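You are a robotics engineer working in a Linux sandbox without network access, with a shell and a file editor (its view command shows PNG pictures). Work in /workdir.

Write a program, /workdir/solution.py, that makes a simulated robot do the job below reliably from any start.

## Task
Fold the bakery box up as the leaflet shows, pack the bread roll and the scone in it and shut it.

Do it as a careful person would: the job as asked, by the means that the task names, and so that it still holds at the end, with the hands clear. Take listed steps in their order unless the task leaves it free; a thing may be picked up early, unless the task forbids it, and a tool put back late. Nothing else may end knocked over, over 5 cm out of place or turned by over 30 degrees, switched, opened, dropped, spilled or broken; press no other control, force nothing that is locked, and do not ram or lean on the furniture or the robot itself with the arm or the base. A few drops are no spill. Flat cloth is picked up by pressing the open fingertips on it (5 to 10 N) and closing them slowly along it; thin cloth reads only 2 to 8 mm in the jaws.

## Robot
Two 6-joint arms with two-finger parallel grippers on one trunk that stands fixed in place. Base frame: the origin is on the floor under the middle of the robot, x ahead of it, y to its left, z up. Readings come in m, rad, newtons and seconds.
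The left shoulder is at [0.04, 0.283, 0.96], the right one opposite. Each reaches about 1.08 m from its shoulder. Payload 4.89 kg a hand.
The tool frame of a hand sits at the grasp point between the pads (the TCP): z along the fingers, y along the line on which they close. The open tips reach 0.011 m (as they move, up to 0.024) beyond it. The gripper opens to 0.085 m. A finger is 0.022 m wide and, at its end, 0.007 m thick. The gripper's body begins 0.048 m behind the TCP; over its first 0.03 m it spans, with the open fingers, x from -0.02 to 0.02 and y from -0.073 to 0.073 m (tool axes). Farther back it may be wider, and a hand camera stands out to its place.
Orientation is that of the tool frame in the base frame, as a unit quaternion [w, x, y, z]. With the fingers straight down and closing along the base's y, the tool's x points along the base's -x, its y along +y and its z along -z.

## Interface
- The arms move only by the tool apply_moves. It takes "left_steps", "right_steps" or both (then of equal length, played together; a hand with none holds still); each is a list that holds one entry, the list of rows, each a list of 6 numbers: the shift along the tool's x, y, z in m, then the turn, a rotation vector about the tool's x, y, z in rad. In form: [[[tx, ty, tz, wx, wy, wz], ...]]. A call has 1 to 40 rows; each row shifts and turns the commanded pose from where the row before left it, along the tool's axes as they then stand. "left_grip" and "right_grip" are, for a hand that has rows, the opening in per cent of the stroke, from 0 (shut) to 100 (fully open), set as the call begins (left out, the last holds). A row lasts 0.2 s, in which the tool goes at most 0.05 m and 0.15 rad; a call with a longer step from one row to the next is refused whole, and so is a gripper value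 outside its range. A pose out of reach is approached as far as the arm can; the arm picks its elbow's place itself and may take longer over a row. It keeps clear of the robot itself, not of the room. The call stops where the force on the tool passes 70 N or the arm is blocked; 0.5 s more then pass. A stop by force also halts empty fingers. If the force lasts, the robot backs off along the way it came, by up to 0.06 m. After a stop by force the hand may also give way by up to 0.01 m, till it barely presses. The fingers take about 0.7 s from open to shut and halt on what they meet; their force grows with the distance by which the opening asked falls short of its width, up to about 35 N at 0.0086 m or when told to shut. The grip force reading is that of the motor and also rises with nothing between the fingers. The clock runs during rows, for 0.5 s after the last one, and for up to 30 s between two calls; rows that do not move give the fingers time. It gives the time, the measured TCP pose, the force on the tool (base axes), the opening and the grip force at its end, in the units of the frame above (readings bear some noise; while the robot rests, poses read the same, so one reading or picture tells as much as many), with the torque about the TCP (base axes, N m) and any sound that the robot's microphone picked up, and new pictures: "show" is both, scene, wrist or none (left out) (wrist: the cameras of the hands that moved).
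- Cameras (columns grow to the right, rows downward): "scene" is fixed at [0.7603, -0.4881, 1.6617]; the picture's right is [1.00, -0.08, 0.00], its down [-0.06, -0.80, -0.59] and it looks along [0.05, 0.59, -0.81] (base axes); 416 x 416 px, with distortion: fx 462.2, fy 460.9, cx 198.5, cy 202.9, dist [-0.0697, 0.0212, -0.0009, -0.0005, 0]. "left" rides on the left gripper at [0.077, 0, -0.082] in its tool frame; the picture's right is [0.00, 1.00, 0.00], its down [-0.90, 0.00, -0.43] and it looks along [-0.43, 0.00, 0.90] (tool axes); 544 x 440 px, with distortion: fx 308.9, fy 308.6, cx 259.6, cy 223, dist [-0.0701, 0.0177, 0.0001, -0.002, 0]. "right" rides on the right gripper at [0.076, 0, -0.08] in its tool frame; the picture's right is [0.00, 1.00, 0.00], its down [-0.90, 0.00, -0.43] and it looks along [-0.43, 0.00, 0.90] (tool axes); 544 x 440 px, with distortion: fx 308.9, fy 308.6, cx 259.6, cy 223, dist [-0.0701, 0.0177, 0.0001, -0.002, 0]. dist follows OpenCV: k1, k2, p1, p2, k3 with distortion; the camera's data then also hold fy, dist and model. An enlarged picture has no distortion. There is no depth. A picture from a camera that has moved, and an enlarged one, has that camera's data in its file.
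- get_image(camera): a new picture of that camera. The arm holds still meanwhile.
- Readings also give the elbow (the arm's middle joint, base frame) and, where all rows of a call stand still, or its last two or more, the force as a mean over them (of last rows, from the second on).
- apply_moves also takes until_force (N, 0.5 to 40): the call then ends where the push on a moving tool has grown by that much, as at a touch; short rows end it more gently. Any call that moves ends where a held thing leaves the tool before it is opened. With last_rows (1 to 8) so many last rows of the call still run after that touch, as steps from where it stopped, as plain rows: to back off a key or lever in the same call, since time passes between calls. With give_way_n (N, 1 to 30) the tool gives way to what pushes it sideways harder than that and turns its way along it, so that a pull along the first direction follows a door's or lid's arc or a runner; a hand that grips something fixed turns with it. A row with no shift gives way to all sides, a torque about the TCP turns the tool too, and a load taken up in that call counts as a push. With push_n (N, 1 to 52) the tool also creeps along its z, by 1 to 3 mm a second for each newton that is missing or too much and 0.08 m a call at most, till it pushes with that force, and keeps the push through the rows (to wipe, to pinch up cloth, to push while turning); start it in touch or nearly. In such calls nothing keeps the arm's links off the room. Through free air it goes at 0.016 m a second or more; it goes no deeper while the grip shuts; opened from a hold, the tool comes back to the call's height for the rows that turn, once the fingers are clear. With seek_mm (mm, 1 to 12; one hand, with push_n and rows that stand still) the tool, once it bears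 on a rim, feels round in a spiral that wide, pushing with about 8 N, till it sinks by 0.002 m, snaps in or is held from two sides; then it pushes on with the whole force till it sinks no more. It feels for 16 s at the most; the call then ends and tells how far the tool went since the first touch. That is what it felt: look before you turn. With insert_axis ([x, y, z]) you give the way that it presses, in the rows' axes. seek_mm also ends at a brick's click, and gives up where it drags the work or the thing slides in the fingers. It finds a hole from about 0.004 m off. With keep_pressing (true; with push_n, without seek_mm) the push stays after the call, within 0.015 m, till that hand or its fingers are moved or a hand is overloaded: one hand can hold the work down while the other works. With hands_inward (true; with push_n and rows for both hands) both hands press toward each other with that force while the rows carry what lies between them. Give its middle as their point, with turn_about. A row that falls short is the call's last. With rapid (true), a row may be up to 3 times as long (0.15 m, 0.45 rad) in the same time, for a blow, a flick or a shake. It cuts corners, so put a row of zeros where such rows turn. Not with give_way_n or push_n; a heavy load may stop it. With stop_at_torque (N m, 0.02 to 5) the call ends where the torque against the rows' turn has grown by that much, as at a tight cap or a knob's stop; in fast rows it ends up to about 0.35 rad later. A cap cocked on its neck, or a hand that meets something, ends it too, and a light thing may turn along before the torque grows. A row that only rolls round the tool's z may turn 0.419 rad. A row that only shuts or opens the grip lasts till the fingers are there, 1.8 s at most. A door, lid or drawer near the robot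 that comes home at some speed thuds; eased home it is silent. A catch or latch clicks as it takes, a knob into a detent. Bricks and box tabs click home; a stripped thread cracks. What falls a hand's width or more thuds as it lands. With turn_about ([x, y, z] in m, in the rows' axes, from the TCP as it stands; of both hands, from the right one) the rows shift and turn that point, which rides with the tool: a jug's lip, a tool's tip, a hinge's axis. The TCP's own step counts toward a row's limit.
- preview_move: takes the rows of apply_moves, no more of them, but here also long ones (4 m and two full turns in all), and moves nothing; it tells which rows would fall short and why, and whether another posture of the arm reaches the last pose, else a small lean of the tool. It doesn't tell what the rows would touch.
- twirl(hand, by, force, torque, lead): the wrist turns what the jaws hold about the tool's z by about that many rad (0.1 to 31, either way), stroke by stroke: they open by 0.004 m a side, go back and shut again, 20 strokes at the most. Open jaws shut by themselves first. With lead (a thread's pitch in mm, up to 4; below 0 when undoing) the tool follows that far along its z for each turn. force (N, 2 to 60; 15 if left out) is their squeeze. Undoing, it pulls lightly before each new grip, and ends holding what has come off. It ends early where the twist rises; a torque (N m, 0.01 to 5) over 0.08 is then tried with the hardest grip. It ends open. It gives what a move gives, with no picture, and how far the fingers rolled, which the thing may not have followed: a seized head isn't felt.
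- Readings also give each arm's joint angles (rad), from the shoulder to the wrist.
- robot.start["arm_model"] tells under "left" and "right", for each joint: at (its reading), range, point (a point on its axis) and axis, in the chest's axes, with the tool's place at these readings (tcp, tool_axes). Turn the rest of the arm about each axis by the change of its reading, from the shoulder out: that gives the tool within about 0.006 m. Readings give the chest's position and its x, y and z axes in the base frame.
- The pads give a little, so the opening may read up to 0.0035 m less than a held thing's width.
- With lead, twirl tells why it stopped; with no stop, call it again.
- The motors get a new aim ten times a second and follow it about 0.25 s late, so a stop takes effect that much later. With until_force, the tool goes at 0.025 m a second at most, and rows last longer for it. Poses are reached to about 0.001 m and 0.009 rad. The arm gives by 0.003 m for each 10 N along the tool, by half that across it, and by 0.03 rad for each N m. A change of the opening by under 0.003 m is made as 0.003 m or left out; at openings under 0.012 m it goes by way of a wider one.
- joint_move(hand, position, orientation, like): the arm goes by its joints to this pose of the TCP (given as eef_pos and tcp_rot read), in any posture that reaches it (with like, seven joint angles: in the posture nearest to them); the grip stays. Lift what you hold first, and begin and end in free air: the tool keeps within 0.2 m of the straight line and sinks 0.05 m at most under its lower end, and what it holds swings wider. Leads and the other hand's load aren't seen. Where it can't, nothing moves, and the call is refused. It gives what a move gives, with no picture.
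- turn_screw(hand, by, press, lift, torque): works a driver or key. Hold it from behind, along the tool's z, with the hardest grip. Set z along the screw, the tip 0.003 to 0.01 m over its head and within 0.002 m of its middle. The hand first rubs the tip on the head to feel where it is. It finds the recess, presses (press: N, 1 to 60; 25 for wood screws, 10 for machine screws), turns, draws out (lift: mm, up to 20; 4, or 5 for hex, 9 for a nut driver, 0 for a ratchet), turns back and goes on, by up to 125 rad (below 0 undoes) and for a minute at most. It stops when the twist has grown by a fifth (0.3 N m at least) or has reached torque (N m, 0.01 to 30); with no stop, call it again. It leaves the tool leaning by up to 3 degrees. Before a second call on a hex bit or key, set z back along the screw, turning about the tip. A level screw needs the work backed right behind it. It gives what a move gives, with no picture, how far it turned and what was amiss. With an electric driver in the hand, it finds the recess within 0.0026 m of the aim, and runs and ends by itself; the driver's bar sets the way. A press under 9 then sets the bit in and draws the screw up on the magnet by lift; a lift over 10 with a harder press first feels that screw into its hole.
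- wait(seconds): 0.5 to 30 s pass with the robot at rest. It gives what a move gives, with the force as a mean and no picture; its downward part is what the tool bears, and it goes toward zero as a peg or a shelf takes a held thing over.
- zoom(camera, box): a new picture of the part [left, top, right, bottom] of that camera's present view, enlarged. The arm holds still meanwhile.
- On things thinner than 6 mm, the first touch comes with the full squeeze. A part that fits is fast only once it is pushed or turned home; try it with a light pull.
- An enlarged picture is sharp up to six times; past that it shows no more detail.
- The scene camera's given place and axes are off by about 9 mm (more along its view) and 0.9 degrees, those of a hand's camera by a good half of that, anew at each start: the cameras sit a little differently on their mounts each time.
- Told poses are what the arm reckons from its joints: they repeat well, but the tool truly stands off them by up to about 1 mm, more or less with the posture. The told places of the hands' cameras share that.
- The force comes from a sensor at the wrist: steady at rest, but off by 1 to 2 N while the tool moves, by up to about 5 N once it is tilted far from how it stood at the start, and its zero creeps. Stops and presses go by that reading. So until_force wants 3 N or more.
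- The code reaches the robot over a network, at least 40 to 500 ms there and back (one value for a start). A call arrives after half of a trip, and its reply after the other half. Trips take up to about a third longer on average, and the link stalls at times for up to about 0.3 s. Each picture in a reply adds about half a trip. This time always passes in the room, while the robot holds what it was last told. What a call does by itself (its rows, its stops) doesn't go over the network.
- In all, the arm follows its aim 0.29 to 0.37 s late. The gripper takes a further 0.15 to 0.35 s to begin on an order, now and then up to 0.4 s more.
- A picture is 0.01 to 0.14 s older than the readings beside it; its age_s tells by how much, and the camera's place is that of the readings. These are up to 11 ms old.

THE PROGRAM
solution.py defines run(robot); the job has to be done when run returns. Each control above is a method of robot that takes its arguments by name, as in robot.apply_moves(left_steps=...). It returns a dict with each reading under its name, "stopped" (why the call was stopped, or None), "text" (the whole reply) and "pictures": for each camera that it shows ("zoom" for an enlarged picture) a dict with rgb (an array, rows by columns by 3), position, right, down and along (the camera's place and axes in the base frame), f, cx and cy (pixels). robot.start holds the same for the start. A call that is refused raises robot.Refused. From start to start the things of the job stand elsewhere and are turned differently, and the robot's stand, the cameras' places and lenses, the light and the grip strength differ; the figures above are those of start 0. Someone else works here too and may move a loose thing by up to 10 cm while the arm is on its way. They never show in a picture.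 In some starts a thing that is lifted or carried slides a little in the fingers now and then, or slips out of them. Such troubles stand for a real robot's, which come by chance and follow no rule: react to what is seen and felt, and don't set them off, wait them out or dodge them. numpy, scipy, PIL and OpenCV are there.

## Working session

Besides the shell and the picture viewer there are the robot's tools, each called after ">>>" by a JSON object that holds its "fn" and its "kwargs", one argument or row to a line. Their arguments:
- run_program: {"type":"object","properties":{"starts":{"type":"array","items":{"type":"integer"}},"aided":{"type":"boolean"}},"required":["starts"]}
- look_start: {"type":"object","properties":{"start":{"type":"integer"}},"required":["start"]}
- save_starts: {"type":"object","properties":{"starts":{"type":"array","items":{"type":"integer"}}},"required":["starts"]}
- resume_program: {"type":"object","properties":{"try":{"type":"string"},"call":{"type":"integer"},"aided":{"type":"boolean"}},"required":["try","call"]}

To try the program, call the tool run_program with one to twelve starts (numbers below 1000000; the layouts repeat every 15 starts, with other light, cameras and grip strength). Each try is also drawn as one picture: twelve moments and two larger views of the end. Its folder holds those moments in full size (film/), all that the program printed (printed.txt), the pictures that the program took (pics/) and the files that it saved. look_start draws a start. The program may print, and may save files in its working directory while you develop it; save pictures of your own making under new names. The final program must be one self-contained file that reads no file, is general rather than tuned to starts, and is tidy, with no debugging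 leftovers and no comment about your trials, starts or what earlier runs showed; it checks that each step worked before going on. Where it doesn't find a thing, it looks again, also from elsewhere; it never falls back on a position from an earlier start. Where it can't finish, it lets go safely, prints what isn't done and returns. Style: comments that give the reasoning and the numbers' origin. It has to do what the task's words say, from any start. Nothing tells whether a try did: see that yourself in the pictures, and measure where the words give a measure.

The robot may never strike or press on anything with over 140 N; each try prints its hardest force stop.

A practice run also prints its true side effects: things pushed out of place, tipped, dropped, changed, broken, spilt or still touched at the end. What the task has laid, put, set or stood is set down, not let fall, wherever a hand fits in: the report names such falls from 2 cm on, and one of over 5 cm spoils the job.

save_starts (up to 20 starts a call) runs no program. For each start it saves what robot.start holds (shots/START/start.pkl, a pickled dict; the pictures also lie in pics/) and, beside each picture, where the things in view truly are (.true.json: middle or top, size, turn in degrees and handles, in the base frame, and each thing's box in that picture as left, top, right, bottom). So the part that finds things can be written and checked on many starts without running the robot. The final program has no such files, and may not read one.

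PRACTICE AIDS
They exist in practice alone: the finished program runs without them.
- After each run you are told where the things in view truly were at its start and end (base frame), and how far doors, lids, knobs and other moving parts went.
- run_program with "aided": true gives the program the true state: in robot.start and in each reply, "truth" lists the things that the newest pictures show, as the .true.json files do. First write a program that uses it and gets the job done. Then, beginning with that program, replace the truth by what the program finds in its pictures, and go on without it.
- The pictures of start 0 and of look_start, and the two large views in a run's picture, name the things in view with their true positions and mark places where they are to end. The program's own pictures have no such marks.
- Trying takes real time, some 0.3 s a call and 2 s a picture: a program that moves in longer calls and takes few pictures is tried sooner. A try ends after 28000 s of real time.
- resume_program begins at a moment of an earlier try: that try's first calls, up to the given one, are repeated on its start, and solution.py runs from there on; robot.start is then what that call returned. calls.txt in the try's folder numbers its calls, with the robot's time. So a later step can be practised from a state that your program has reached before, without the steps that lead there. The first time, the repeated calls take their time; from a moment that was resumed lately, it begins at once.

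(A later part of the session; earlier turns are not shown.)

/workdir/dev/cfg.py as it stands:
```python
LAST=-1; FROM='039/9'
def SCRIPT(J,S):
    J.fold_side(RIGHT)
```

```bash
cd /workdir; cat src/c_vision.py; cat dev/hooks.py dev/over.py mk.sh; cat tools/tr.py
```

```text
# ----------------------------------------------------------------------- seeing

CAMERA = pose((77, 0, -82), axes((-0.43, 0, 0.9), Y))  # a hand's camera in its tool frame, as specified


def eye(target, distance, heading, slant):
    """Tool pose whose camera sees `target` from `distance`, along a line that is
    `slant` off the vertical toward `heading`. The fingers hide the lower third
    of the picture, so the target is put 8 degrees above its middle."""
    sight = rot(Z, heading) @ rot(Y, -slant) @ -Z
    return pose(target - distance * sight, rot(Z, heading) @ rot(Y, -slant - 8) @ axes(-Z, Y)) @ inv(CAMERA)


class View:
    """A picture from a hand's camera. Colours are taken as logs of ratios, so
    that the light's strength drops out and its cast only shifts them. In
    `warm` (red/blue) card and floor lie about 0.45 below the table's wood; in
    `red` (red/green) a baked crust lies above everything else."""

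    def __init__(self, picture, opening, mount):
        self.told = pose(np.array(picture['position']) * 1000, axes(picture['along'], np.array(picture['right'])))
        self.mount = mount
        self.K = np.array([[picture['f'], 0, picture['cx']], [0, picture['fy'], picture['cy']], [0, 0, 1]])
        self.dist = np.array(picture['dist'], float)
        r, g, b = cv2.split(np.log(cv2.GaussianBlur(picture['rgb'].astype(np.float32), (0, 0), 0.7) + 4))
        self.warm, self.red, self.light = r - b, r - g, (r + g + b) / 3
        self.tone = cv2.merge([self.light, self.warm])
        fingers, end = np.zeros(r.shape, np.uint8), tip_length(opening)
        for side in (-1, 1):
            inner, outer = side * opening / 2, side * (opening / 2 + 13)
            for part in ([(x, y, z) for x in (-11, 11) for y in (inner, outer) for z in (end, end - 40)],
                         [(x, y, end - z) for x in (-20, 20) for y, z in ((inner, 38), (outer, 34), (inner / 2, 62),
                                                                          (side * 70, 48), (side * 70, 62))]):
                corners = self.pixels(carry(inv(CAMERA @ mount), part))
                cv2.fillConvexPoly(fingers, cv2.convexHull(corners.astype(np.int32)), 1)
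        fingers[-10:] = 1  # the palm
        # The mount's error shifts the fingers by up to 25 pixels, but they are far darker than the rest.
        away = cv2.distanceTransform(1 - fingers, cv2.DIST_L2, 3)
        dark = (away < 28) & (self.light < np.percentile(self.light, 75) - 0.9)
        self.seen = cv2.erode(np.float32((away > 5) & ~dark), np.ones((7, 7)), borderValue=0)
        warm = self.warm[(self.seen > 0) & (self.light > 3.5)]
        self.wood = np.median(warm[warm > np.percentile(warm, 93) - 0.2])

    @property
    def camera(self):
        return self.told @ self.mount

    def pixels(self, points):
        """Pixels of points given in the camera's frame."""
        x, y = np.moveaxis(np.clip(points[..., :2] / np.maximum(points[..., 2:], 1), -1.6, 1.6), -1, 0)
        k1, k2, p1, p2, k3 = self.dist
        r2 = x * x + y * y
        gain = 1 + r2 * (k1 + r2 * (k2 + r2 * k3))
        x, y = x * gain + 2 * p1 * x * y + p2 * (r2 + 2 * x * x), y * gain + p1 * (r2 + 2 * y * y) + 2 * p2 * x * y
        return np.stack([self.K[0, 0] * x + self.K[0, 2], self.K[1, 1] * y + self.K[1, 2]], -1)

    def project(self, points):
        return self.pixels(carry(inv(self.camera), points))

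    def on_level(self, points, z):
        """Where points appear to lie on the level z."""
        origin = self.camera[:3, 3]
        return origin + (points - origin) * (z - origin[2]) / (points[..., 2:] - origin[2])

    def is_card(self):
        """+1 where it's paler than wood, -1 on wood, 0 where nothing is seen."""
        return np.clip((self.wood - 0.22 - self.warm) / 0.1, -1, 1) * self.seen


def sample(image, pixels):
    values = cv2.remap(image, np.float32(pixels).reshape(len(pixels), -1, 2), None, cv2.INTER_LINEAR)
    return values.reshape(pixels.shape[:-1] + image.shape[2:])


def level_grid(centre, half, cell):
    """Points of a level square, as rows of rising y and columns of rising x."""
    steps = np.arange(-round(half / cell), round(half / cell) + 1) * cell
    x, y = np.meshgrid(steps, steps)
    return np.stack([x, y, 0 * x], -1) + centre


def search_card(views, angles, guess, reach, turns):
    """Coarse search, within `reach` of the pose `guess` and for these turns of
    it, for card just inside the box's silhouette and wood just outside it.
    Returns a score (1 for a whole silhouette) and the pose."""
    cell, half = 4, 320
    centre, place = guess[:3, 3], folded(angles)
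    maps = [sample(view.is_card(), view.project(level_grid(centre, half + reach, cell))) for view in views]
    best = (-1, guess)
    for turn in turns:
        box, score = guess @ pose(R=rot(Z, turn)), 0
        for view, seen in zip(views, maps):
            mask = np.zeros((2 * half // cell + 1,) * 2, np.float32)
            for name, outline in OUTLINE.items():
                corners = view.on_level(carry(box @ place[name], outline), centre[2]) - centre
                cv2.fillPoly(mask, [np.int32((corners[:, :2] + half) / cell * 8)], 1, shift=3)
            band = mask - cv2.GaussianBlur(mask, (0, 0), 12 / cell)
            score = score + cv2.matchTemplate(seen, band / np.abs(band).sum(), cv2.TM_CCORR) / len(views)
        _, peak, _, at = cv2.minMaxLoc(score)
        if peak > best[0]:
            best = (peak, shift(box, *(np.array(at) - round(reach / cell)) * cell))
    return best


def rim_points(spacing=5):
    """Per panel: points along its outline, the outline's direction there, and
    whether they lie on the crease that it hangs by."""
    points = {}
    for name, outline in OUTLINE.items():
        rows = []
        for a, b in zip(outline, np.roll(outline, -1, 0)):
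            count = int(np.linalg.norm(b - a) / spacing)
            rows += [(a + (b - a) * (k + 0.5) / count, unit(b - a)) for k in range(count)]
        spots, along = np.array(rows).transpose(1, 0, 2)
        parent, point, axis, _ = PANELS[name]
        on_crease = np.linalg.norm(np.cross(spots - point, axis), axis=1) < 0.1 if parent else np.zeros(len(spots), bool)
        points[name] = spots, along, on_crease
    return points


RIM = rim_points()


def rim(box, angles, ahead=0):
    place = folded(angles)
    return np.concatenate([carry(box @ place[name], spots + ahead * along) for name, (spots, along, _) in RIM.items()])


def panel_map():
    """The flat blank as a picture of panel numbers, a pixel to the mm, with its origin at (260, 260)."""
    numbers = np.zeros((520, 520), np.uint8)
    for number, outline in enumerate(OUTLINE.values(), 1):
        cv2.fillPoly(numbers, [np.int32((outline[:, :2] + 260) * 8)], number, shift=3)
    return numbers


PANEL_MAP = panel_map()


def contour(view, box, angles):
    """The rim points at which the view has card in front of something farther
    off, or a sharp crease: their numbers, their pixels, the edge's normals in
    the picture, and their weights, which add up to the length drawn."""
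    points, ahead, origin = rim(box, angles), rim(box, angles, 1), view.camera[:3, 3]
    across = np.cross(points - origin, ahead - points)
    across *= 2.5 / np.linalg.norm(across, axis=1, keepdims=True)
    rays = np.stack([points, points - across, points + across]) - origin
    first = np.full(rays.shape[:2], np.inf)
    for number, place in enumerate(folded(angles).values(), 1):
        flat = inv(box @ place)
        start, ways = carry(flat, origin), rays @ flat[:3, :3].T
        shares = np.clip(-start[2] / (ways[..., 2] + 1e-9), 0, 9)
        x, y = np.moveaxis(np.int32(np.clip(start[:2] + shares[..., None] * ways[..., :2] + 260.5, 0, 519)), -1, 0)
        first = np.where((PANEL_MAP[y, x] == number) & (shares > 0), np.minimum(first, shares), first)
    beyond = (first - 1) * np.linalg.norm(rays[0], axis=1)
    pixels = view.project(points)
    normals = (view.project(ahead) - pixels)[:, ::-1] * (1, -1)
    length = np.linalg.norm(normals, axis=1)
    crease = np.concatenate([on_crease & (angles.get(name, 0) > 35) for name, (_, _, on_crease) in RIM.items()])
    # An edge that points at the camera says nothing.
    index = np.flatnonzero((beyond[0] > -3) & (crease | (beyond[1:].max(0) > 10)) & (length > 0.25 * length.mean())
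                           & (sample(view.seen, pixels) > 0.99))
    pixels = pixels[index]
    weights = 1 / np.exp(-cdist(pixels, pixels, 'sqeuclidean') / 24).sum(1)
    return index, pixels, normals[index] / length[index, None], weights


def contrast(view, pixels, normals, offsets):
    """The change of lightness and warmth between successive offsets along the normals."""
    probes = pixels[..., None, :] + np.asarray(offsets)[:, None] * normals[:, None]
    return np.linalg.norm(np.diff(sample(view.tone, probes), axis=-2), axis=-1)


def evidence(view, pixels, normals, weights):
    """Points for the contour where the picture has an edge (0.1 is grain, 0.25 a
    clear edge), less points where it has none."""
    strength = np.clip((contrast(view, pixels, normals, (-2, 0, 2)).sum(-1) - 0.1) / 0.15, 0, 1)
    return ((strength - 0.4) * sample(view.seen, pixels)) @ weights


def find_steps(view, pixels, normals, span):
    """Along each normal, how far off the edge lies, and whether there is one."""
    offsets = np.arange(-span - 2, span + 2.1, 0.5)
    change = contrast(view, pixels, normals, offsets)
    offsets = offsets[1:] - 0.25
    change *= sample(view.seen, pixels[:, None] + offsets[:, None] * normals[:, None]) > 0.99
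    step = cv2.blur(change, (5, 1)) * 5
    best = (np.sqrt(step) * (1 - 0.3 * (offsets / span) ** 2) * (np.abs(offsets) < span)).argmax(1)
    weight = change ** 2 * (np.abs(offsets - offsets[best, None]) < 2.1) + 1e-12
    return weight @ offsets / weight.sum(1), step[np.arange(len(best)), best] > 0.13


WIDE_SPANS = (16, 9, 5, 3, 2)  # pixels searched round after round, from a start that may be 15 mm off


def fit(views, model, scales, spans=WIDE_SPANS[2:]):
    """Adjust the parameters of `model`, which gives (box pose, crease angles)
    and may set the cameras' mounts, till the contour lies on the pictures'
    edges. The parameters start at 0 and are expected within about `scales`."""
    x = np.zeros(len(scales))
    for span in spans:
        matches = []
        for view in views:
            index, pixels, normals, _ = contour(view, *model(x))
            if len(index):
                offsets, found = find_steps(view, pixels, normals, span)
                matches.append((view, index[found], normals[found], (pixels + offsets[:, None] * normals)[found]))

        def misses(x):
            points = rim(*model(x))
            off = [((view.project(points[index]) - edge) * normals).sum(1) for view, index, normals, edge in matches]
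            # Points that were matched with some other edge are to count little.
            return np.concatenate([x / scales] + [miss / (1 + (4 * miss / span) ** 2) ** 0.4 for miss in off])

        x = least_squares(misses, x, x_scale=scales, max_nfev=10).x
    return model(x)


def support(view, box, angles):
    index, *edges = contour(view, box, angles)
    return evidence(view, *edges) if len(index) else 0


def read_box(view, box, angles, moved=()):
    """The box's pose and crease angles, from a view and what they are expected to
    be, and the share of the contour that the picture then bears out. The creases
    in `moved` may stand at any angle, the others within some degrees."""
    index, _, normals, weights = contour(view, box, angles)
    if len(index) < 20:
        return box, angles, 0
    points, moves = rim(np.eye(4), angles)[index], level_grid(0, 30, 3).reshape(-1, 1, 3)
    turned = [box @ pose(R=rot(Z, turn)) for turn in np.arange(-9, 9.1, 1.5)]
    scores = np.array([evidence(view, view.project(carry(T, points) + moves), normals, weights) for T in turned])
    turn, move = np.unravel_index(scores.argmax(), scores.shape)
    box, expected, angles = shift(turned[turn], *moves[move, 0]), angles, dict(angles)
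    free = [name for name in PANELS if name in angles]
    for _ in range(2):
        for name in [name for name in free if name in moved]:
            angles[name] = max(np.r_[angles[name], -30:120:2.5], key=lambda angle: support(
                view, box, {**angles, name: angle}) - min(abs(angle - expected[name]), 30) / 15)
        box, angles = fit([view], lambda x, box=box, angles=angles: (
            box @ flat_pose(x[0], x[1], 0, x[2]), {name: angles[name] + turn for name, turn in zip(free, x[3:])}),
            np.array([5, 5, 2] + [3] * len(free)))
    return box, angles, support(view, box, angles) / max(contour(view, box, angles)[3].sum(), 50) + 0.4


def find_edge(view, centre):
    """The table's edge that faces the robot, near `centre` on its top, as a
    pose with X along it to the right and Y into the table; None if too little
    of it shows. The camera has to be over the table, lest it see the apron."""
    grid = level_grid(centre, 450, 3)
    pixels = view.project(grid)
    seen = cv2.erode(sample(view.seen, pixels), np.ones((7, 7))) > 0.99
    slope = np.stack(np.gradient(cv2.GaussianBlur(-sample(view.is_card(), pixels), (0, 0), 1))[::-1], -1)
    steep = seen & (np.linalg.norm(slope, axis=2) > 0.2)
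    points, slope = grid[steep][:, :2] - centre[:2], slope[steep]
    best = (0, 0, 0)
    for angle in np.arange(-75, 75):  # each step onto wood votes for the lines through it
        normal = rot(Z, angle)[:2, 0]
        votes, bounds = np.histogram(points @ normal, np.arange(-450, 60, 6), weights=slope @ normal)
        best = max(best, (votes.max(), angle, bounds[votes.argmax()] + 3))
    edge = pose(centre, rot(Z, best[1] - 90)) @ pose(best[2] * Y)
    along = np.arange(-450, 450, 4.0)
    for span in (8, 3):
        line = carry(edge, along[:, None] * X)
        pixels = view.project(line)
        across = view.project(line + edge[:3, 1]) - pixels
        scale = np.linalg.norm(across, axis=1)
        offsets, found = find_steps(view, pixels, across / scale[:, None], span)
        if found.sum() < 30:
            return None
        offsets = (offsets / scale)[found]
        line_fit = least_squares(lambda p: p[0] + p[1] * along[found] / 300 - offsets, [0, 0], loss='cauchy')
        edge = edge @ flat_pose(0, line_fit.x[0], 0, line_fit.x[1] / 300 / DEG)
    return edge if np.sum(np.abs(line_fit.fun) < 1.5) >= 30 else None


def table_ends(views, edge):
    """How far the wood is seen to reach to the left and right along the edge."""
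    along = np.arange(-1200, 1200, 10.0)
    strip = carry(edge, np.stack(np.broadcast_arrays(along[:, None], np.arange(20, 200, 10.0), 0), -1))
    wood = np.max([(sample(view.is_card(), view.project(strip)) < -0.5).mean(1) for view in views], 0)
    reached = np.r_[0, along[wood > 0.5]]
    return reached.min(), reached.max()


def find_pastries(view, centre, reach):
    """The round patches of crust within `reach` of `centre`, best first, as they
    appear on that point's level. The pastries are 50 to 60 mm across, and about
    0.2 redder than what lies round them; the wood's grain makes 0.1 at the most."""
    cell = 2
    grid = level_grid(centre, reach + 44, cell)
    pixels = view.project(grid)
    red, seen = sample(view.red, pixels), sample(view.seen, pixels)
    radius = np.linalg.norm(level_grid(0, 44, cell), axis=2)

    def mean(inner, outer):
        ring = np.float32((radius >= inner) & (radius <= outer))
        share = cv2.filter2D(seen, -1, ring / ring.sum(), borderType=cv2.BORDER_CONSTANT)
        return cv2.filter2D(red * seen, -1, ring / ring.sum()) / np.maximum(share, 0.01), share

    (crust, crust_seen), (around, around_seen) = mean(0, 22), mean(31, 40)
    wood = np.median(view.red[view.is_card() < -0.5])
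    score = (crust - around) * (crust > wood + 0.03) * (crust_seen > 0.9) * (around_seen > 0.5)
    score[np.linalg.norm(grid - centre, axis=2) > reach] = 0
    found = []
    while score.max() > 0.125:
        place = grid[np.unravel_index(score.argmax(), score.shape)]
        found.append(place)
        score[np.linalg.norm(grid - place, axis=2) < 45] = 0
    return found


# ================================================================ DEV HOOKS
import pickle, traceback, sys, time, glob
exec(open('/workdir/dev/cfg.py').read())
EDGES={0:(45,458),4:(45,498),5:(0,500),7:(0,600),8:(0,600),9:(0,650),**{k:(0,550) for k in (1,2,3,6,13)},**{k:(0,400) for k in (10,11,12,14)}}
TN={'front wall':'front','back wall':'back','lid':'lid','tuck flap':'flap'}
for _s,_n in NAME.items():
    for _k,_t in (('front ear','front ear'),('back ear','back ear'),('outer','outer wall'),('top','wall top'),('inner','inner wall'),('wing','lid wing')): TN[_n+' '+_t]=(_k,_s)
def short(k): return {'front':'F','back':'B'}.get(k,k) if isinstance(k,str) else 'lr'[k[1]>0]+{'front ear':'fe','back ear':'be','outer':'o','top':'t','inner':'i','wing':'w'}[k[0]]
def fm(v,n=0): return ' '.join('%.*f'%(n,x) for x in v)
def fa(a,brief=True): return ' '.join('%s%.0f'%(short(k),v) for k,v in sorted(a.items(),key=lambda kv:short(kv[0])) if abs(v)>1.6 and not (brief and k[0] in('front ear','back ear','outer','top','inner') and abs(v-90)<2.5))
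def fp(T): return '(%.1f %.1f %.1f y%.1f)'%(*T[:3,3],yaw_of(T))
class Spy:
    def __init__(s,robot):
        s.r=robot; s.start=dict(robot.start); s.truth={}; s.n=0; s.out=open('trace.txt','w'); s.job=None; s.t=robot.start['time_s']; s.take(robot.start); s.shots=[]; s.prev={}; s.cpu=time.process_time()
    def take(s,rep):
        t=rep.get('truth'); s.fresh=set()
        for th in (t['things'] if isinstance(t,dict) else t or []): s.truth[th['name']]=th; s.fresh.add(th['name'])
    def box(s):
        b=s.truth.get('bakery box'); return b and flat_pose(b['centre'][0]*1000,b['centre'][1]*1000,740,b['yaw'])
    def angles(s): return {TN[k[11:]]:v['now'] for k,v in s.truth.items() if k[11:] in TN and 'now' in v}
    def pastries(s): return {k:np.array(s.truth[k]['centre'])*1000 for k in ('bread roll','scone') if k in s.truth}
    def keep(s,states,st):
        try: states.append(pickle.loads(pickle.dumps(st))); pickle.dump(states,open('states.pkl','wb'))
        except Exception as e: s.log('  # no state',repr(e))
    def log(s,*a): print(*a,file=s.out,flush=True)
    def __getattr__(s,name):
        def call(**k):
            cpu=time.process_time()-s.cpu
            rep=getattr(s.r,name)(**k); s.n+=1; s.take(rep); s.t=rep.get('time_s',s.t); J=s.job; H=J.hands
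            f=sys._getframe(1); st=[]
            while f:
                if isinstance(f.f_locals.get('self'),Job) and f.f_code.co_name not in('<lambda>',) and f.f_lineno<HOOK_LINE: st.append('%s:%d'%(f.f_code.co_name,f.f_lineno-JOB_LINE))
                f=f.f_back
            o='%d %.0f %s %s'%(s.n,s.t,{'apply_moves':'','get_image':'PIC'}.get(name,name),'>'.join(st[::-1][-3:]))
            if 'left_eef_pos' in rep:
                H.reading=rep
                for h in NAME:
                    F=H.force(h)
                    if NAME[h]+'_steps' in k or np.linalg.norm(F)>3: o+=' %s[%s] F[%s] w%.1f/%.1f'%('LR'[h>0],fm(carry(H.at(h),tip_length(H.opening(h))*Z)),fm(F,1),H.opening(h),H.squeeze(h))
            if s.box() is not None:
                cur={'a':fa({k:v for k,v in s.angles().items()})+''.join(' ~'+short(TN[k[11:]]) for k in s.truth if k[11:] in TN and k not in s.fresh and 'bakery box' in s.fresh and abs(s.truth[k]['now'])>1.6),'b':fp(inv(H.frame)@s.box())+('' if not s.truth['bakery box']['tilt'] else 't%s'%s.truth['bakery box']['tilt']),'p':' '.join(fm(v) +';' for v in s.pastries().values())}
                o+=' | '+' '.join(v for kk,v in cur.items() if s.prev.get(kk)!=v or kk=='a'); s.prev=cur
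                if 'bakery box' not in s.fresh: o+=' (old)'
            if rep.get('heard'): o+=' !!'+str(rep['heard'])
            if rep.get('stopped'): o+=' STOP '+rep['stopped']
            if cpu>2: o+=' cpu%.0f'%cpu
            s.log(o); s.cpu=time.process_time()
            return rep
        return call
class DevJob(Job):
    def picture(s,hand):
        S=s.hands.robot; v=super().picture(hand); f=sys._getframe(1); st=[]
        while f:
            if isinstance(f.f_locals.get('self'),Job): st.append(f.f_code.co_name)
            f=f.f_back
        S.shots.append(dict(n=S.n,hand=hand,step=s.step,stack=st,opening=s.hands.opening(hand),mount=s.mounts[hand].copy(),box=s.box.copy(),angles=dict(s.angles),edge=s.edge,tool=s.hands.measured(hand),
            true_box=S.box(),true_angles=S.angles(),pastries=S.pastries(),fresh=set(S.fresh),truth=dict(S.truth)))
        pickle.dump(S.shots,open('shots.pkl','wb'))
        return v
    def state(s):
        return dict({k:v for k,v in s.__dict__.items() if k not in('hands','edge_view')},H={k:v for k,v in s.hands.__dict__.items() if k not in('robot','reading','arm')},arms={h:a.__dict__ for h,a in s.hands.arm.items()},truth=s.hands.robot.truth,n=s.hands.robot.n)
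exec(open('/workdir/dev/over.py').read())
def run(robot):
    S=Spy(robot); first=0
    if 'arm_model' not in S.start: S.start={**pickle.load(open('/workdir/shots/14/start.pkl','rb')),**S.start}
    J=DevJob(S); S.job=J
    J.step=0; exact=True
    if robot.start['time_s']>0.5:
        ST=pickle.load(open(glob.glob('/workdir/runs/'+FROM.replace('/','_start'))[0]+'/states.pkl','rb'))
        hit=[st for st in ST if st['t']<robot.start['time_s']+0.35][-1]; exact=abs(hit['t']-robot.start['time_s'])<0.35
        st=dict(hit['state']); J.hands.__dict__.update(st.pop('H')); [J.hands.arm[h].__dict__.update(d) for h,d in st.pop('arms').items()]; S.truth={**st.pop('truth'),**S.truth}; S.n=st.pop('n'); J.__dict__.update(st); print('resumed',exact)
        if not exact:
            J.hands.told={h:J.hands.measured(h) for h in NAME}; J.hands.frame=shift(S.box(),z=J.box[2,3]-740); J.angles={k:v for k,v in S.angles().items() if abs(v)>2}
    states=[]; tries={}; what=''
    try:
        if SCRIPT: SCRIPT(J,S)
        while True:
            todo=[(i,w,f) for i,(w,d,f) in enumerate(J.plan()) if not d]
            if not todo or todo[0][0]>LAST: break
            i,what,step=todo[0]; tries[what]=tries.get(what,0)+1
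            if tries[what]>1: print('again:',what,fa(J.angles),'| true',fa(S.angles()))
            if tries[what]>3: raise Trouble('three tries')
            J.step=i; S.log('=====',i,what); step()
            r=J.hands.reading; S.keep(states,dict(t=S.t,state=J.state()))
            S.log('== done',i,'call',S.n,'box',fp(J.box),fa(J.angles))
        print('ALL DONE t=%.0f'%S.t,fa(S.angles()))
    except Trouble as e:
        print('TROUBLE in',what,':',e,'t=%.0f call %d'%(S.t,S.n),fa(S.angles())); S.log(traceback.format_exc())
    except Exception as e:
        print('BUG in',what,repr(e)[:200]); S.log(traceback.format_exc())
# truth overrides for the parts of vision that aren't written yet
class DevJob(DevJob):
    def true_edge(s):
        c=s.hands.robot.box()[:3,3] if not hasattr(s,'E') else None
        if c is not None:
            best=min(range(15),key=lambda k:np.linalg.norm(LAY[k]-c[:2])); a,d=EDGES[best]; s.E=flat_pose(0,0,740,a-90)@pose(d*Y)
        return s.E
    def report(s,what):
        S=s.hands.robot; e=inv(s.true_edge())@s.edge if s.edge is not None else np.eye(4)
        e=e@pose(carry(inv(s.edge),s.box[:3,3])[0]*X) if s.edge is not None else e
        S.log('  #',what,'box err',fp(inv(S.box())@s.box),'edge err %.1f z%.1f y%.2f'%(e[1,3],e[2,3],yaw_of(e)))
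    def survey(s):
        S=s.hands.robot; s.true_edge(); super().survey(); s.report('survey'); S.log('  # pastries',np.round(s.pastries),'walls',s.walls)
        P=list(S.pastries().values())
        if any(min(np.linalg.norm((p-q)[:2]) for p in s.pastries)>25 for q in P): S.log('  # PASTRIES WRONG'); s.pastries=P
    def calibrate(s):
        super().calibrate(); s.report('calibrate'); s.hands.robot.log('  # mounts',[(m[:3,3].round(1),(turn_between(np.eye(4),m)/DEG).round(2)) for m in s.mounts.values()])
    def locate(s,view,moved=()):
        S=s.hands.robot; ok=super().locate(view,moved); T=S.angles()
        q=support(view,s.box,s.angles)/max(contour(view,s.box,s.angles)[3].sum(),50)+0.4
        S.log('  # locate',ok,'q%.2f'%q,*([] if S.box() is None else ['err',fp(inv(S.box())@s.box),' '.join('%s%.0f/%.0f'%(short(k),v,T.get(k,999)) for k,v in s.angles.items() if abs(v-T.get(k,999))>3)]))
        return ok
    def sight_pastry(s,hand,place):
        S=s.hands.robot
        try: p=super().sight_pastry(hand,place)
        except ValueError: p=place; S.log('  # no pastry seen')
        q=min(S.pastries().values(),key=lambda q:np.linalg.norm(q-place)); S.log('  # pastry err',(p-q).round(1)); return p
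EXTRA=('straight','side','wing','shut')
import json
LAY={}
for k in range(15):
    for f in glob.glob(f'/workdir/shots/{k}/pics/*.true.json'):
        for t in json.load(open(f))['things']:
            if t['name']=='bakery box': LAY[k]=np.array(t['centre'][:2])*1000
#!/bin/bash
# ./mk.sh        -> development build (with hooks);  ./mk.sh final -> the plain program
cd /workdir
if [ "$1" = final ]; then cat src/[a-f]_*.py > solution.py; else
cat src/[a-e]_*.py > solution.py
J=$(cat src/[a-d]_*.py | wc -l); H=$(wc -l < solution.py)
echo "JOB_LINE, HOOK_LINE = $J, $H" >> solution.py
sed -e '/^exec(open(.\/workdir\/dev\/cfg.py/{r dev/cfg.py
d}' -e '/^exec(open(.\/workdir\/dev\/over.py/{r dev/over.py
d}' dev/hooks.py >> solution.py; fi
python3 -c "import solution" && echo built
"""tr.py RUN FROM TO [all]: compact trace"""
import sys,re,glob
d=glob.glob('/workdir/runs/'+sys.argv[1].replace('/','_start'))[0]; a,b=int(sys.argv[2]),int(sys.argv[3]); prev={}; n=0; pf={}
for l in open(d+'/trace.txt'):
    l=l.rstrip(); m=re.match(r'(\d+) (\d+) (\S*) (\S*)(.*)',l)
    if not m:
        if a<=n<=b and (l.startswith('=====') or l.startswith('  #')): print(l[:200])
        continue
    n=int(m[1]); head,_,tail=m[5].partition(' | '); head,_,t2=head.partition(' STOP '); tail,_,stop=tail.partition(' STOP '); stop=stop or t2
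    ang=dict(re.findall(r'(?<![~\w.(])([FB]|lid|flap|[lr](?:fe|be|[otiw]))(-?\d+)',re.sub(r'\(.*?\)','',tail)))
    ch=' '.join(k+ang.get(k,'.') for k in sorted({*ang,*prev}) if ang.get(k)!=prev.get(k)); prev=ang
    box=''.join(re.findall(r'\(-?[\d.]+ .*?\)(?:t\d+)?',tail)); box=re.sub(r'\((\S+) (\S+) \S+ (\S+)\)',r'(\1 \2 \3)',box)
    ps=' '.join(re.findall(r'-?\d+ -?\d+ \d+;',tail)); heard=' '.join(re.findall(r'!!.*',l))[:20]
    hs=''
    for h,p,F,w,f in re.findall(r'([LR])\[(.*?)\] F\[(.*?)\] w([\d.]+)/([\d.]+)',head):
        F=[round(float(x)) for x in F.split()]; p_=[int(x) for x in p.split()]
        same=h in pf and max(abs(x-y) for x,y in zip(pf[h][0],p_))<2 and max(abs(x-y) for x,y in zip(pf[h][1],F))<3 and abs(pf[h][2]-float(w))<1.5
        if not same: hs+=' %s[%s]'%(h,p)+(' F%s'%','.join(map(str,F)) if max(map(abs,F))>1 else '')+(' w%s/%s'%(w,f) if h not in pf or abs(pf[h][2]-float(w))>1.5 else ''); pf[h]=(p_,F,float(w))
    tag='>'.join(m[4].split('>')[-2:]); quiet=re.search(r'park|look',m[4]) and not (ch or box or stop or ps)
    if a<=n<=b and (not quiet or len(sys.argv)>4):
        print(n,m[3],tag+hs,'|',ch,box,ps,heard,('STOP '+('let go' if 'left the tool' in stop else 'touch' if 'as much' in stop else stop[:90])) if stop else '')
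```

>>> {"fn": "resume_program", "kwargs": {
  "try": "039_start9",
  "call": 277,
  "aided": true
}}

```text
start 9: the program ran to its end; ended at 652 s after 32 calls; force stops 0; side effects: none; picture: runs/040_start9/film.png
truly, at the start (base frame, m): bakery box middle [0.795, -0.09, 0.741], turned -74.0 degrees; bread roll middle [0.902, -0.337, 0.768], turned -68.0 degrees; bakery box inside top [0.799, -0.089, 0.742], turned -74.0 degrees; scone middle [0.937, -0.426, 0.768], turned -68.0 degrees; bakery box left front ear middle [0.694, -0.015, 0.741], turned to -0.0 degrees (shut 90.0, open 0.0); bakery box left inner wall middle [0.749, 0.069, 0.741], turned to -0.0 degrees (shut 90.0, open 0.0); bakery box left wall top middle [0.757, 0.042, 0.741], turned to -0.0 degrees (shut 90.0, open 0.0); bakery box left outer wall middle [0.765, 0.014, 0.741], turned to -0.0 degrees (shut 90.0, open 0.0); bakery box front wall middle [0.721, -0.112, 0.741], turned to 0.0 degrees (shut 90.0, open 0.0); bakery box left back ear middle [0.84, 0.028, 0.741], turned to 0.0 degrees (shut 90.0, open 0.0); bakery box back wall middle [0.87, -0.068, 0.741], turned to -0.0 degrees (shut 90.0, open 0.0); bakery box right front ear middle [0.75, -0.208, 0.741], turned to -0.0 degrees (shut 90.0, open 0.0); bakery box left lid wing middle [0.919, 0.043, 0.741], turned to 0.0 degrees (shut 90.0, open 0.0); bakery box right outer wall middle [0.826, -0.194, 0.741], turned to -0.0 degrees (shut 90.0, open 0.0); bakery box right wall top middle [0.834, -0.222, 0.741], turned to -0.0 degrees (shut 90.0, open 0.0); bakery box lid middle [0.944, -0.046, 0.741], turned to -0.0 degrees (shut 90.0, open 0.0)
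truly, at the end (base frame, m): bakery box middle [0.68, -0.017, 0.741], turned -89.0 degrees; bread roll middle [0.902, -0.337, 0.768], turned -68.0 degrees; bakery box inside top [0.684, -0.017, 0.742], turned -89.0 degrees; scone middle [0.937, -0.426, 0.768], turned -68.0 degrees; bakery box tuck flap middle [0.797, -0.015, 0.904], turned to 0.0 degrees (shut 90.0, open 0.0); bakery box lid middle [0.764, -0.016, 0.839], turned to -15.6 degrees (shut 90.0, open 0.0); bakery box left lid wing middle [0.763, 0.077, 0.84], turned to -0.4 degrees (shut 90.0, open 0.0); bakery box right lid wing middle [0.766, -0.108, 0.84], turned to 0.0 degrees (shut 90.0, open 0.0); bakery box right inner wall middle [0.681, -0.109, 0.8], turned to 71.6 degrees (shut 90.0, open 0.0); bakery box back wall middle [0.736, -0.016, 0.768], turned to 78.8 degrees (shut 90.0, open 0.0); bakery box left back ear middle [0.712, 0.063, 0.77], turned to 86.9 degrees (shut 90.0, open 0.0); bakery box right back ear middle [0.716, -0.097, 0.77], turned to 84.8 degrees (shut 90.0, open 0.0); bakery box right wall top middle [0.682, -0.132, 0.786], turned to 30.6 degrees (shut 90.0, open 0.0); bakery box front wall middle [0.627, -0.018, 0.768], turned to 86.4 degrees (shut 90.0, open 0.0); bakery box left front ear middle [0.648, 0.061, 0.768], turned to 88.5 degrees (shut 90.0, open 0.0); bakery box right front ear middle [0.651, -0.097, 0.768], turned to 89.6 degrees (shut 90.0, open 0.0)
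truly, parts that move: bakery box left front ear turns from 90 (shut) to 0 (open) degrees: -0 at the start, -17.7 to 152 on the way, 88.5 at the end; bakery box left inner wall turns from 90 (shut) to 0 (open) degrees: -0 at the start, -0 to 0.1 on the way, -0 at the end; bakery box left wall top turns from 90 (shut) to 0 (open) degrees: -0 at the start, -0.1 to 0.1 on the way, 0.1 at the end; bakery box left outer wall turns from 90 (shut) to 0 (open) degrees: -0 at the start, -0 to 10.7 on the way, -0 at the end; bakery box front wall turns from 90 (shut) to 0 (open) degrees: 0 at the start, -0.2 to 145.5 on the way, 86.4 at the end; bakery box left back ear turns from 90 (shut) to 0 (open) degrees: 0 at the start, -14.2 to 148.3 on the way, 86.9 at the end; bakery box back wall turns from 90 (shut) to 0 (open) degrees: -0 at the start, -0.5 to 144.8 on the way, 78.8 at the end; bakery box right front ear turns from 90 (shut) to 0 (open) degrees: -0 at the start, -17.7 to 158.6 on the way, 89.6 at the end
resumed False
ALL DONE t=652 B79 F86 lbe87 lid-16 rbe85 ri72 ro51 rt31
```

```bash
cd /workdir; python3 tools/tr.py 040/9 0 999
```

```text
244  press:289>park:53 R[338 -145 239] w85.2/0.0 | B73 F86 lbe87 lid-16 rbe84 rfe93 (0.0 0.0 y0.0) 902 -337 768; 937 -426 768;  
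245  hold_side:338>press:290 L[-79 5 86] w29.6/0.0 |     
246  hold_side:338>press:290 L[-79 4 22] |     
247  hold_side:338>press:291 L[-79 4 3] F-1,-3,19 |     
248  fold_side:435>raise_side:378 R[215 -45 90] w0.0/33.6 |     
249  fold_side:435>raise_side:378 R[215 -45 -33] |     
250  fold_side:435>raise_side:379 R[185 -45 -32] |     
251  fold_side:435>raise_side:381 R[151 -2 53] | ri7 ro39 rt7    
252  fold_side:435>raise_side:382 R[163 -2 42] w47.6/0.0 | ri6 ro45    
253  fold_side:435>raise_side:386 R[63 -2 26] F0,0,2 | rbe96 rfe94 ri73 ro. rt48    
254  fold_side:436>lock_side:404 R[64 -1 22] F-1,0,2 w38.0/0.7 | rbe. rfe93 ri86    
255  fold_side:436>lock_side:404 R[67 -1 20] F0,1,2 w30.4/1.1 | ri102 rt42    
256  fold_side:436>lock_side:404 R[69 -1 18] F0,0,4 w26.8/4.4 | B74 rfe. ri112 rt38    STOP let go
257  fold_side:436>lock_side:404 L[-78 5 3] F-2,-8,22 R[69 -0 17] F-3,-2,2 |  (0.0 1.0 y0.0)   
258  fold_side:436>lock_side:404 L[-78 6 3] F-2,-5,22 R[73 0 17] F1,0,3 w19.6/6.3 | ri115 rt44 (1.0 1.0 y0.0)   
259  fold_side:436>lock_side:404 R[76 0 16] F4,-1,4 w13.6/7.6 | B75 ri120 rt49    
260  fold_side:436>lock_side:404 R[79 0 15] F0,0,4 w7.6/11.1 | B76 ri124 rt53    STOP let go
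261  fold_side:436>lock_side:404 R[79 1 14] F4,2,2 | ri123 rt54 (0.0 2.0 y0.0)   
262  fold_side:436>lock_side:405 R[79 1 13] F5,-2,15 | B77 ri122 rt57    
263  fold_side:436>lock_side:406 | B78 ri121 rt59    
264  fold_side:436>lock_side:408 R[79 1 13] w30.4/0.0 | B79 ri111 rt52    
265  fold_side:436>lock_side:409 R[79 -0 75] | rbe85 ri72 ro52 rt30    
266  lock_side:411>press:290 R[78 -0 75] w0.0/32.0 |     
267  lock_side:411>press:291 R[76 0 58] F-1,-5,17 | rbe. ri83 rt32    
268  fold_side:436>lock_side:412 R[78 0 80] | rbe85 ri72 ro51 rt31    
269  fold_side:437 L[-77 7 85] |     
  # locate True q0.93 err (-0.4 -0.6 0.3 y-0.1) rfe93/90 ro45/51 rt76/31 ri34/72
```

```bash
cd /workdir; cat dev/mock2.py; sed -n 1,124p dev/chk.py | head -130
```

```text
"""offline kinematic robot running the real steps with true poses; reports reach and clearances"""
import sys,pickle,glob,json,inspect
sys.path.insert(0,'/workdir/dev'); import chk
exec(compile(''.join(open(f).read() for f in sorted(glob.glob('/workdir/src/[a-e]_*.py'))),'ALL','exec'))
EDGES={0:(45,458),4:(45,498),5:(0,500),7:(0,600),8:(0,600),9:(0,650),**{k:(0,550) for k in (1,2,3,6,13)},**{k:(0,400) for k in (10,11,12,14)}}
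def things(s):
    th={}
    for f in glob.glob(f'/workdir/shots/{s}/pics/*.true.json'):
        for t in json.load(open(f))['things']: th[t['name']]=t
    return th
OLD={'front':'F','back':'B','lid':'lid','flap':'tuck'}; OK={'front ear':'fe','back ear':'be','outer':'ow','top':'wt','inner':'iw','wing':'lw'}
def old(a): return {OLD[k] if k in OLD else 'lr'[k[1]>0]+OK[k[0]]:v for k,v in a.items()}
class Fake:
    def __init__(s,n,card):
        s.start=pickle.load(open(f'/workdir/shots/{n}/start.pkl','rb')); s.r=dict(s.start); s.log={}; s.t=0; s.card=card; s.calls=0
    def wait(s,seconds): s.t+=seconds; return s.r
    def apply_moves(s,**k):
        H=s.job.hands; s.calls+=1
        fr=[f for f in inspect.stack() if f.filename=='ALL' and isinstance(f.frame.f_locals.get('self'),Job)]
        tag=' '.join('%s'%f.function+(':%s'%f.code_context if 0 else '') for f in fr[::-1][1:4])+' '+(SRC[fr[0].lineno-1].strip()[:0]); L=s.log.setdefault(tag,{}); stop=None
        def low(key,v,note=''):
            if v<L.get(key,(1e9,))[0]: L[key]=(v,note+'@'+'.'.join(str(f.lineno-OFF) for f in fr[::-1][:3]))
        n=max(len(k.get(NAME[h]+'_steps',[[]])[0]) for h in NAME); s.t+=0.2*n+0.7
        for h in NAME:
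            if NAME[h]+'_grip' in k: s.r[NAME[h]+'_gripper_width']=k[NAME[h]+'_grip']*0.00085; s.r[NAME[h]+'_finger_force']=1. if k[NAME[h]+'_grip']*0.85<52 else 0
        for i in range(n):
            mv=[h for h in NAME if NAME[h]+'_steps' in k and np.abs(k[NAME[h]+'_steps'][0][i]).max()>1e-9]
            for h in mv:
                w=np.array(k[NAME[h]+'_steps'][0][i]); assert np.linalg.norm(w[:3])<=0.05 and np.linalg.norm(w[3:])<=0.15,(tag,w)
                s.T[h]=s.T[h]@pose(w[:3]*1000,cv2.Rodrigues(w[3:])[0])
            if 'until_force' in k and s.T[mv[0]][2,3]-tip_length(H.opening(mv[0]))<(751 if 'pack' in tag else 741.5): stop='as much as was asked'
            for h in mv:
                q,e=chk.ARM[NAME[h]].ik(s.T[h],s.q[h]); s.q[h]=q if e<1 else s.q[h]; c='LR'[h>0]
                low(c+'err',1-e); low(c+'q3lo',q[2]/D_-22); low(c+'q3hi',159-q[2]/D_); low(c+'q6',170-abs(q[5])/D_); low(c+'s5',abs(np.sin(q[4]))*100-35)
                if i%3==0 or i==n-1:
                    sp=[chk.spheres(NAME[g],s.T[g],H.opening(g),s.q[g]) for g in (h,-h)]; _,P,r,_=sp[0]
                    low(c+'body',chk.keepout(NAME[h],s.T[h],q)[0]+10)
                    low(c+'wall',s.wall[1]-(P@s.wall[0]+r).max()-25)
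                    d=np.linalg.norm(P[:,None]-sp[1][1][None],axis=2)-r[:,None]-sp[1][2][None]; a,b=np.unravel_index(d.argmin(),d.shape); low('arms',d.min()-20,sp[0][0][a]+'/'+sp[1][0][b])
                if s.card and 'survey' not in [f.function for f in fr]:
                    for d,p,g in chk.clear(inv(H.frame)@s.T[h],H.opening(h),old(s.job.angles),-carry(inv(s.job.edge),H.frame[:3,3])[1],None,6): low(c+'>'+p,d-6,g)
            if stop: break
        for h in NAME:
            x,y,z,w=Rotation.from_matrix(s.T[h][:3,:3]).as_quat(); s.r[NAME[h]+'_eef_pos']=list(s.T[h][:3,3]/1000); s.r[NAME[h]+'_tcp_rot']=[w,x,y,z]; s.r[NAME[h]+'_joint angles']=list(np.insert(s.q[h],2,0))
        s.r['stopped']=stop; return dict(s.r)
D_=DEG; SRC=''.join(open(f).read() for f in sorted(glob.glob('/workdir/src/[a-e]_*.py'))).split('\n')
OFF=len(SRC)-len(open('/workdir/src/e_job.py').read().split('\n'))
class MJ(Job):
    def picture(s,h):
        class V: camera=s.hands.measured(h)@CAMERA; hand=h
        return V
    def locate(s,*a,**k): return True
def go(n,card=False):
    global search_card,fit,find_edge,table_ends,find_pastries
    R=Fake(n,card); J=MJ(R); R.job=J; R.T={h:J.hands.measured(h) for h in NAME}; R.q={h:J.hands.arm[h].solve(R.T[h])[0] for h in NAME}
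    th={**things(n),**things(n+15)}; b=th['bakery box']; B=flat_pose(b['centre'][0]*1000,b['centre'][1]*1000,740,b['yaw']); a,d=EDGES[n%15]
    E=flat_pose(0,0,740,a-90)@pose(d*Y); ends=(-600,600) if a==0 else (-160,1040); R.wall=(E[:3,0],E[:3,0]@carry(E,ends[1]*X))
    P=[np.array(th[k]['centre'])*1000 for k in ('bread roll','scone')]
    search_card=lambda *a:(1,B); fit=lambda v,m,sc,*a:m(0*sc); find_edge=lambda v,c:E@pose(carry(inv(E),c)[0]*X)
    table_ends=lambda v,e:np.array(ends)-carry(inv(E),e[:3,3])[0]; find_pastries=lambda v,c,r:[p for p in P if np.linalg.norm(p-c)<r]
    o=''
    try:
        for _ in range(20):
            todo=[x for x in J.plan() if not x[1]]
            if not todo: break
            st,_,fn=todo[0]; fn()
            if 'ears' in st: J.angles.update(back=73,front=78)
            if fn in(J.set_up,J.move_in): o+=' %s %.0f %d'%(J.box[:2,3].round(),yaw_of(J.box),J.lead)
    except Trouble as e: o+=' TROUBLE %s in %s'%(e,st)
    print('==',n,o,'t %.0f calls %d'%(R.t,R.calls))
    for tag,L in R.log.items():
        bad=['%s %.0f%s'%(k,v[0]+6*('>' in k),':'+v[1] if v[1] else '') for k,v in L.items() if v[0]<0]
        if bad: print('   ',tag,' '.join(bad))
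if __name__=='__main__':
    for a in sys.argv[1:]: go(int(a.rstrip('c')),a.endswith('c'))
import pickle,sys
sys.path.insert(0,'/workdir/dev')
from geo import *
def gboxes(w):
    e=ext(w); h=w/2; o=np.interp(w,[0,85],[62,76]); B={}
    for s,n in ((-1,'-'),(1,'+')):
        f=lambda x,y0,y1,z0,z1:((-x,min(s*y0,s*y1),z0),(x,max(s*y0,s*y1),z1))
        B['pad'+n]=f(11,h,h+7,e-38,e); B['back'+n]=f(7,h+7,h+13,e-44,e-6); B['knuck'+n]=f(14,h,h+32,e-58,e-44)
        B['mid'+n]=f(20,h*0.5,(h+32+o)/2,-58,e-58); B['coup'+n]=f(20,0,o,-90,-55)
    B['palm']=((-20,-43,-78),(20,43,-50)); B['body']=((-36,-43,-103),(36,43,-78)); B['cyl']=((-37.5,-37.5,-200),(37.5,37.5,-103))
    B['wrist']=((-40,-40,-300),(40,40,-190))
    B['sbox']=((-56,-18,-122),(-33,18,-86)); B['cam']=((63,-22,-118),(97,22,-82)); B['arm']=((30,-15,-125),(70,15,-100))
    return {k:np.array(v,float) for k,v in B.items()}
def _samp(poly):
    p=np.array(poly,np.float32); out=[]
    for a,b in zip(p,np.roll(p,-1,0)):
        n=int(np.linalg.norm(b-a)/2)+1; out+=[a+(b-a)*k/n for k in range(n)]
    for x in np.arange(p[:,0].min(),p[:,0].max(),3):
        for y in np.arange(p[:,1].min(),p[:,1].max(),3):
            if cv2.pointPolygonTest(p,(float(x),float(y)),False)>0: out.append((x,y))
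    o=np.array(out); return np.c_[o,0*o[:,0]]
SAMP={k:_samp(v[3]) for k,v in PANELS.items()}
def sdf(P,b):
    q=np.abs(P-b.mean(0))-(b[1]-b[0])/2
def bpts(b,n=5):
    g=np.stack(np.meshgrid(*[np.linspace(b[0,i],b[1,i],n) for i in range(3)]),-1).reshape(-1,3); return g
def clear(T,w,a,edge=-15,other=None,lim=10,Tb=np.eye(4)):
    F=folded(a); I=np.linalg.inv(T); G=gboxes(w); out=[]
    for k in PANELS:
        P=ap(I@Tb@F[k],SAMP[k]); d={g:sdf(P,b).min()-MID for g,b in G.items()}
        g=min(d,key=d.get)
        if d[g]<lim: out.append((d[g],k,g))
    d={}
    for g,b in G.items():
        P=ap(T,bpts(b)); q=np.c_[edge-P[:,1],P[:,2]]
        d[g]=(np.linalg.norm(np.maximum(q,0),axis=1)+np.minimum(q.max(1),0)).min()
    g=min(d,key=d.get)
    if d[g]<lim: out.append((d[g],'TABLE',g))
    if other is not None:
        d={}
        for g2,b2 in gboxes(other[1]).items():
            P=ap(I@other[0],bpts(b2))
            for g,b in G.items(): d[g+'/'+g2]=sdf(P,b).min()
        g=min(d,key=d.get)
        if d[g]<40: out.append((d[g],'HAND',g))
    return sorted(out)
def say(o): return ' '.join('%s:%s %.0f'%(k,g,d) for d,k,g in o)
class Arm:
    J=[0,1,3,4,5,6]
    def __init__(s,start,h):
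        m=start['arm_model'][h]; c=np.array(start['chest position'])
        s.at=np.array(m['at'])[s.J]; s.rng=np.array(m['range'])[s.J]
        s.pt=(np.array(m['point'])[s.J]+c)*1000; s.ax=np.array([unit(a) for a in np.array(m['axis'])[s.J]])
        s.T0=pose((np.array(m['tcp'])+c)*1000,frame(m['tool_axes'][2],y=m['tool_axes'][1]))
    def links(s,q):
        M=np.eye(4); out=[]
        Rs=Rot.from_rotvec(s.ax*(q-s.at)[:,None]).as_matrix()
        for R,p in zip(Rs,s.pt):
            M=M@pose(p-R@p,R); out.append(M)
        return out
    def fk(s,q): return s.links(q)[-1]@s.T0
    def pts(s,q): return np.array([ap(M,p) for M,p in zip(s.links(q),s.pt)])
    def ik(s,T,q=None,it=80):
        q=(s.at if q is None else q).copy()
        for _ in range(it):
            L=s.links(q); E=L[-1]@s.T0
            e=np.r_[T[:3,3]-E[:3,3],300*Rot.from_matrix(T[:3,:3]@E[:3,:3].T).as_rotvec()]
            if np.linalg.norm(e)<0.1: break
            a=np.array([M[:3,:3]@x for M,x in zip(L,s.ax)]); p=np.array([ap(M,x) for M,x in zip(L,s.pt)])
            Jm=np.r_[np.cross(a,E[:3,3]-p).T,300*a.T]
            d=Jm.T@np.linalg.solve(Jm@Jm.T+100*np.eye(6),e)
            q=q+d*min(1,0.3/np.abs(d).max()); q[:5]=np.clip(q[:5],s.rng[:5,0],s.rng[:5,1])
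        return q,np.linalg.norm(e)
ST=pickle.load(open('/workdir/shots/14/start.pkl','rb'))
ARM={h:Arm(ST,h) for h in ('left','right')}
SITES={'near':pose([427,30,740],rot([0,0,1],-90)),'mid':pose([560,20,740],rot([0,0,1],-90)),'far':pose([670,0,740],rot([0,0,1],-90)),
       'diag':pose([620,15,740],rot([0,0,1],-45))}
def reach(h,Ts,sites=SITES):
    """joint ranges used along a path, per site"""
    for n,B in sites.items():
        q=None; Q=[]; E=0; Z=[]; K=[]
        for T in Ts:
            q,e=ARM[h].ik(B@T,q)
            if not Q: q[5]=(q[5]+np.pi)%(2*np.pi)-np.pi
            Q.append(q); E=max(E,e); Z.append(ARM[h].pts(q)[3:,2].min()-740); K.append(keepout(h,B@T,q))
        Q=np.array(Q)/D
        bad=E>1 or np.abs(Q[:,5]).max()>170 or np.abs(np.sin(Q[:,4]*D)).min()<0.35 or Q[:,2].max()>158 or Q[:,2].min()<20 or min(K)[0]<15
        print('   %-4s %s err%.0f'%(n,'BAD' if bad else 'ok ',E),' '.join('q%d %.0f..%.0f'%(i+1,Q[:,i].min(),Q[:,i].max()) for i in range(6)),'wristz %.0f body %.0f out %.0f'%(min(Z),min(K)[0],max(k[1] for k in K)))
def draw(items,a,out,Tb=np.eye(4),views=((0,0),(90,0),(0,90),(35,25)),sc=1.1):
    """orthographic wire views; items = [(T,w)]"""
    ims=[]; F=folded(a)
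    for az,el in views:
        V=rot([1,0,0],el-90)@rot([0,0,1],-az); im=np.full((440,520,3),255,np.uint8)
        pr=lambda P:np.int32(((P-[0,30,70])@V.T)[:,:2]*[sc,-sc]+[260,220])
        for k,v in PANELS.items(): cv2.polylines(im,[pr(ap(Tb@F[k],np.c_[v[3],np.zeros(len(v[3]))]))],True,(0,120,200),1,cv2.LINE_AA)
        for i,(T,w) in enumerate(items):
            for b in gboxes(w).values():
                cv2.polylines(im,[cv2.convexHull(pr(ap(T,bpts(b,2))))],True,[(200,0,0),(0,150,0),(0,0,200),(0,0,0)][i%4],1,cv2.LINE_AA)
        ims.append(im)
    cv2.imwrite(out,np.vstack([np.hstack(ims[i:i+2]) for i in range(0,len(ims),2)]))
def solve(h,T):
    q,e=ARM[h].ik(T); q[5]=(q[5]+np.pi)%(2*np.pi)-np.pi; return q,e
def spheres(h,T,w,q=None):
    q,e=ARM[h].ik(T,q); P=ARM[h].pts(q); W=ap(T,[0,0,-242]); out=[]
    def seg(n,a,b,r):
        k=int(np.linalg.norm(b-a)/15)+2
        out.extend((n,a+(b-a)*t,r) for t in np.linspace(0,1,k))
    seg('fore',P[2],P[3],38); seg('w1',P[3]+(P[3]-P[4])*0.16,P[4],40); seg('w2',P[4]+(P[4]-W)*0.1,W+(W-P[4])*0.1,40); seg('w3',ap(T,[0,0,-262]),ap(T,[0,0,-125]),40)
    for g,b in gboxes(w).items():
        if g not in ('cyl','wrist'): out.extend((g,p,0) for p in ap(T,bpts(b,4)))
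    return [o[0] for o in out],np.array([o[1] for o in out]),np.array([o[2] for o in out]),q
def arms(TL,wl,TR,wr,sites=SITES):
    s=''
    for n,B in sites.items():
        a,Pa,ra,_=spheres('left',B@TL,wl); b,Pb,rb,_=spheres('right',B@TR,wr)
        d=np.linalg.norm(Pa[:,None]-Pb[None],axis=2)-ra[:,None]-rb[None]; i,j=np.unravel_index(d.argmin(),d.shape)
        s+=' %s %.0f %s/%s'%(n,d.min(),a[i],b[j])
    return s

def keepout(h,T,q,w=0):
    n,P,r,_=spheres(h,T,w,q); r=np.where(r>0,r+35,0); d=np.c_[P[:,0]-160,P[:,2]-780]
    out=(P[:,1]*(1 if h=='left' else -1)+np.maximum(r-35,0))[P[:,0]>200].max()
    return (np.linalg.norm(np.maximum(d,0),axis=1)+np.minimum(d.max(1),0)-r).min(),out
```

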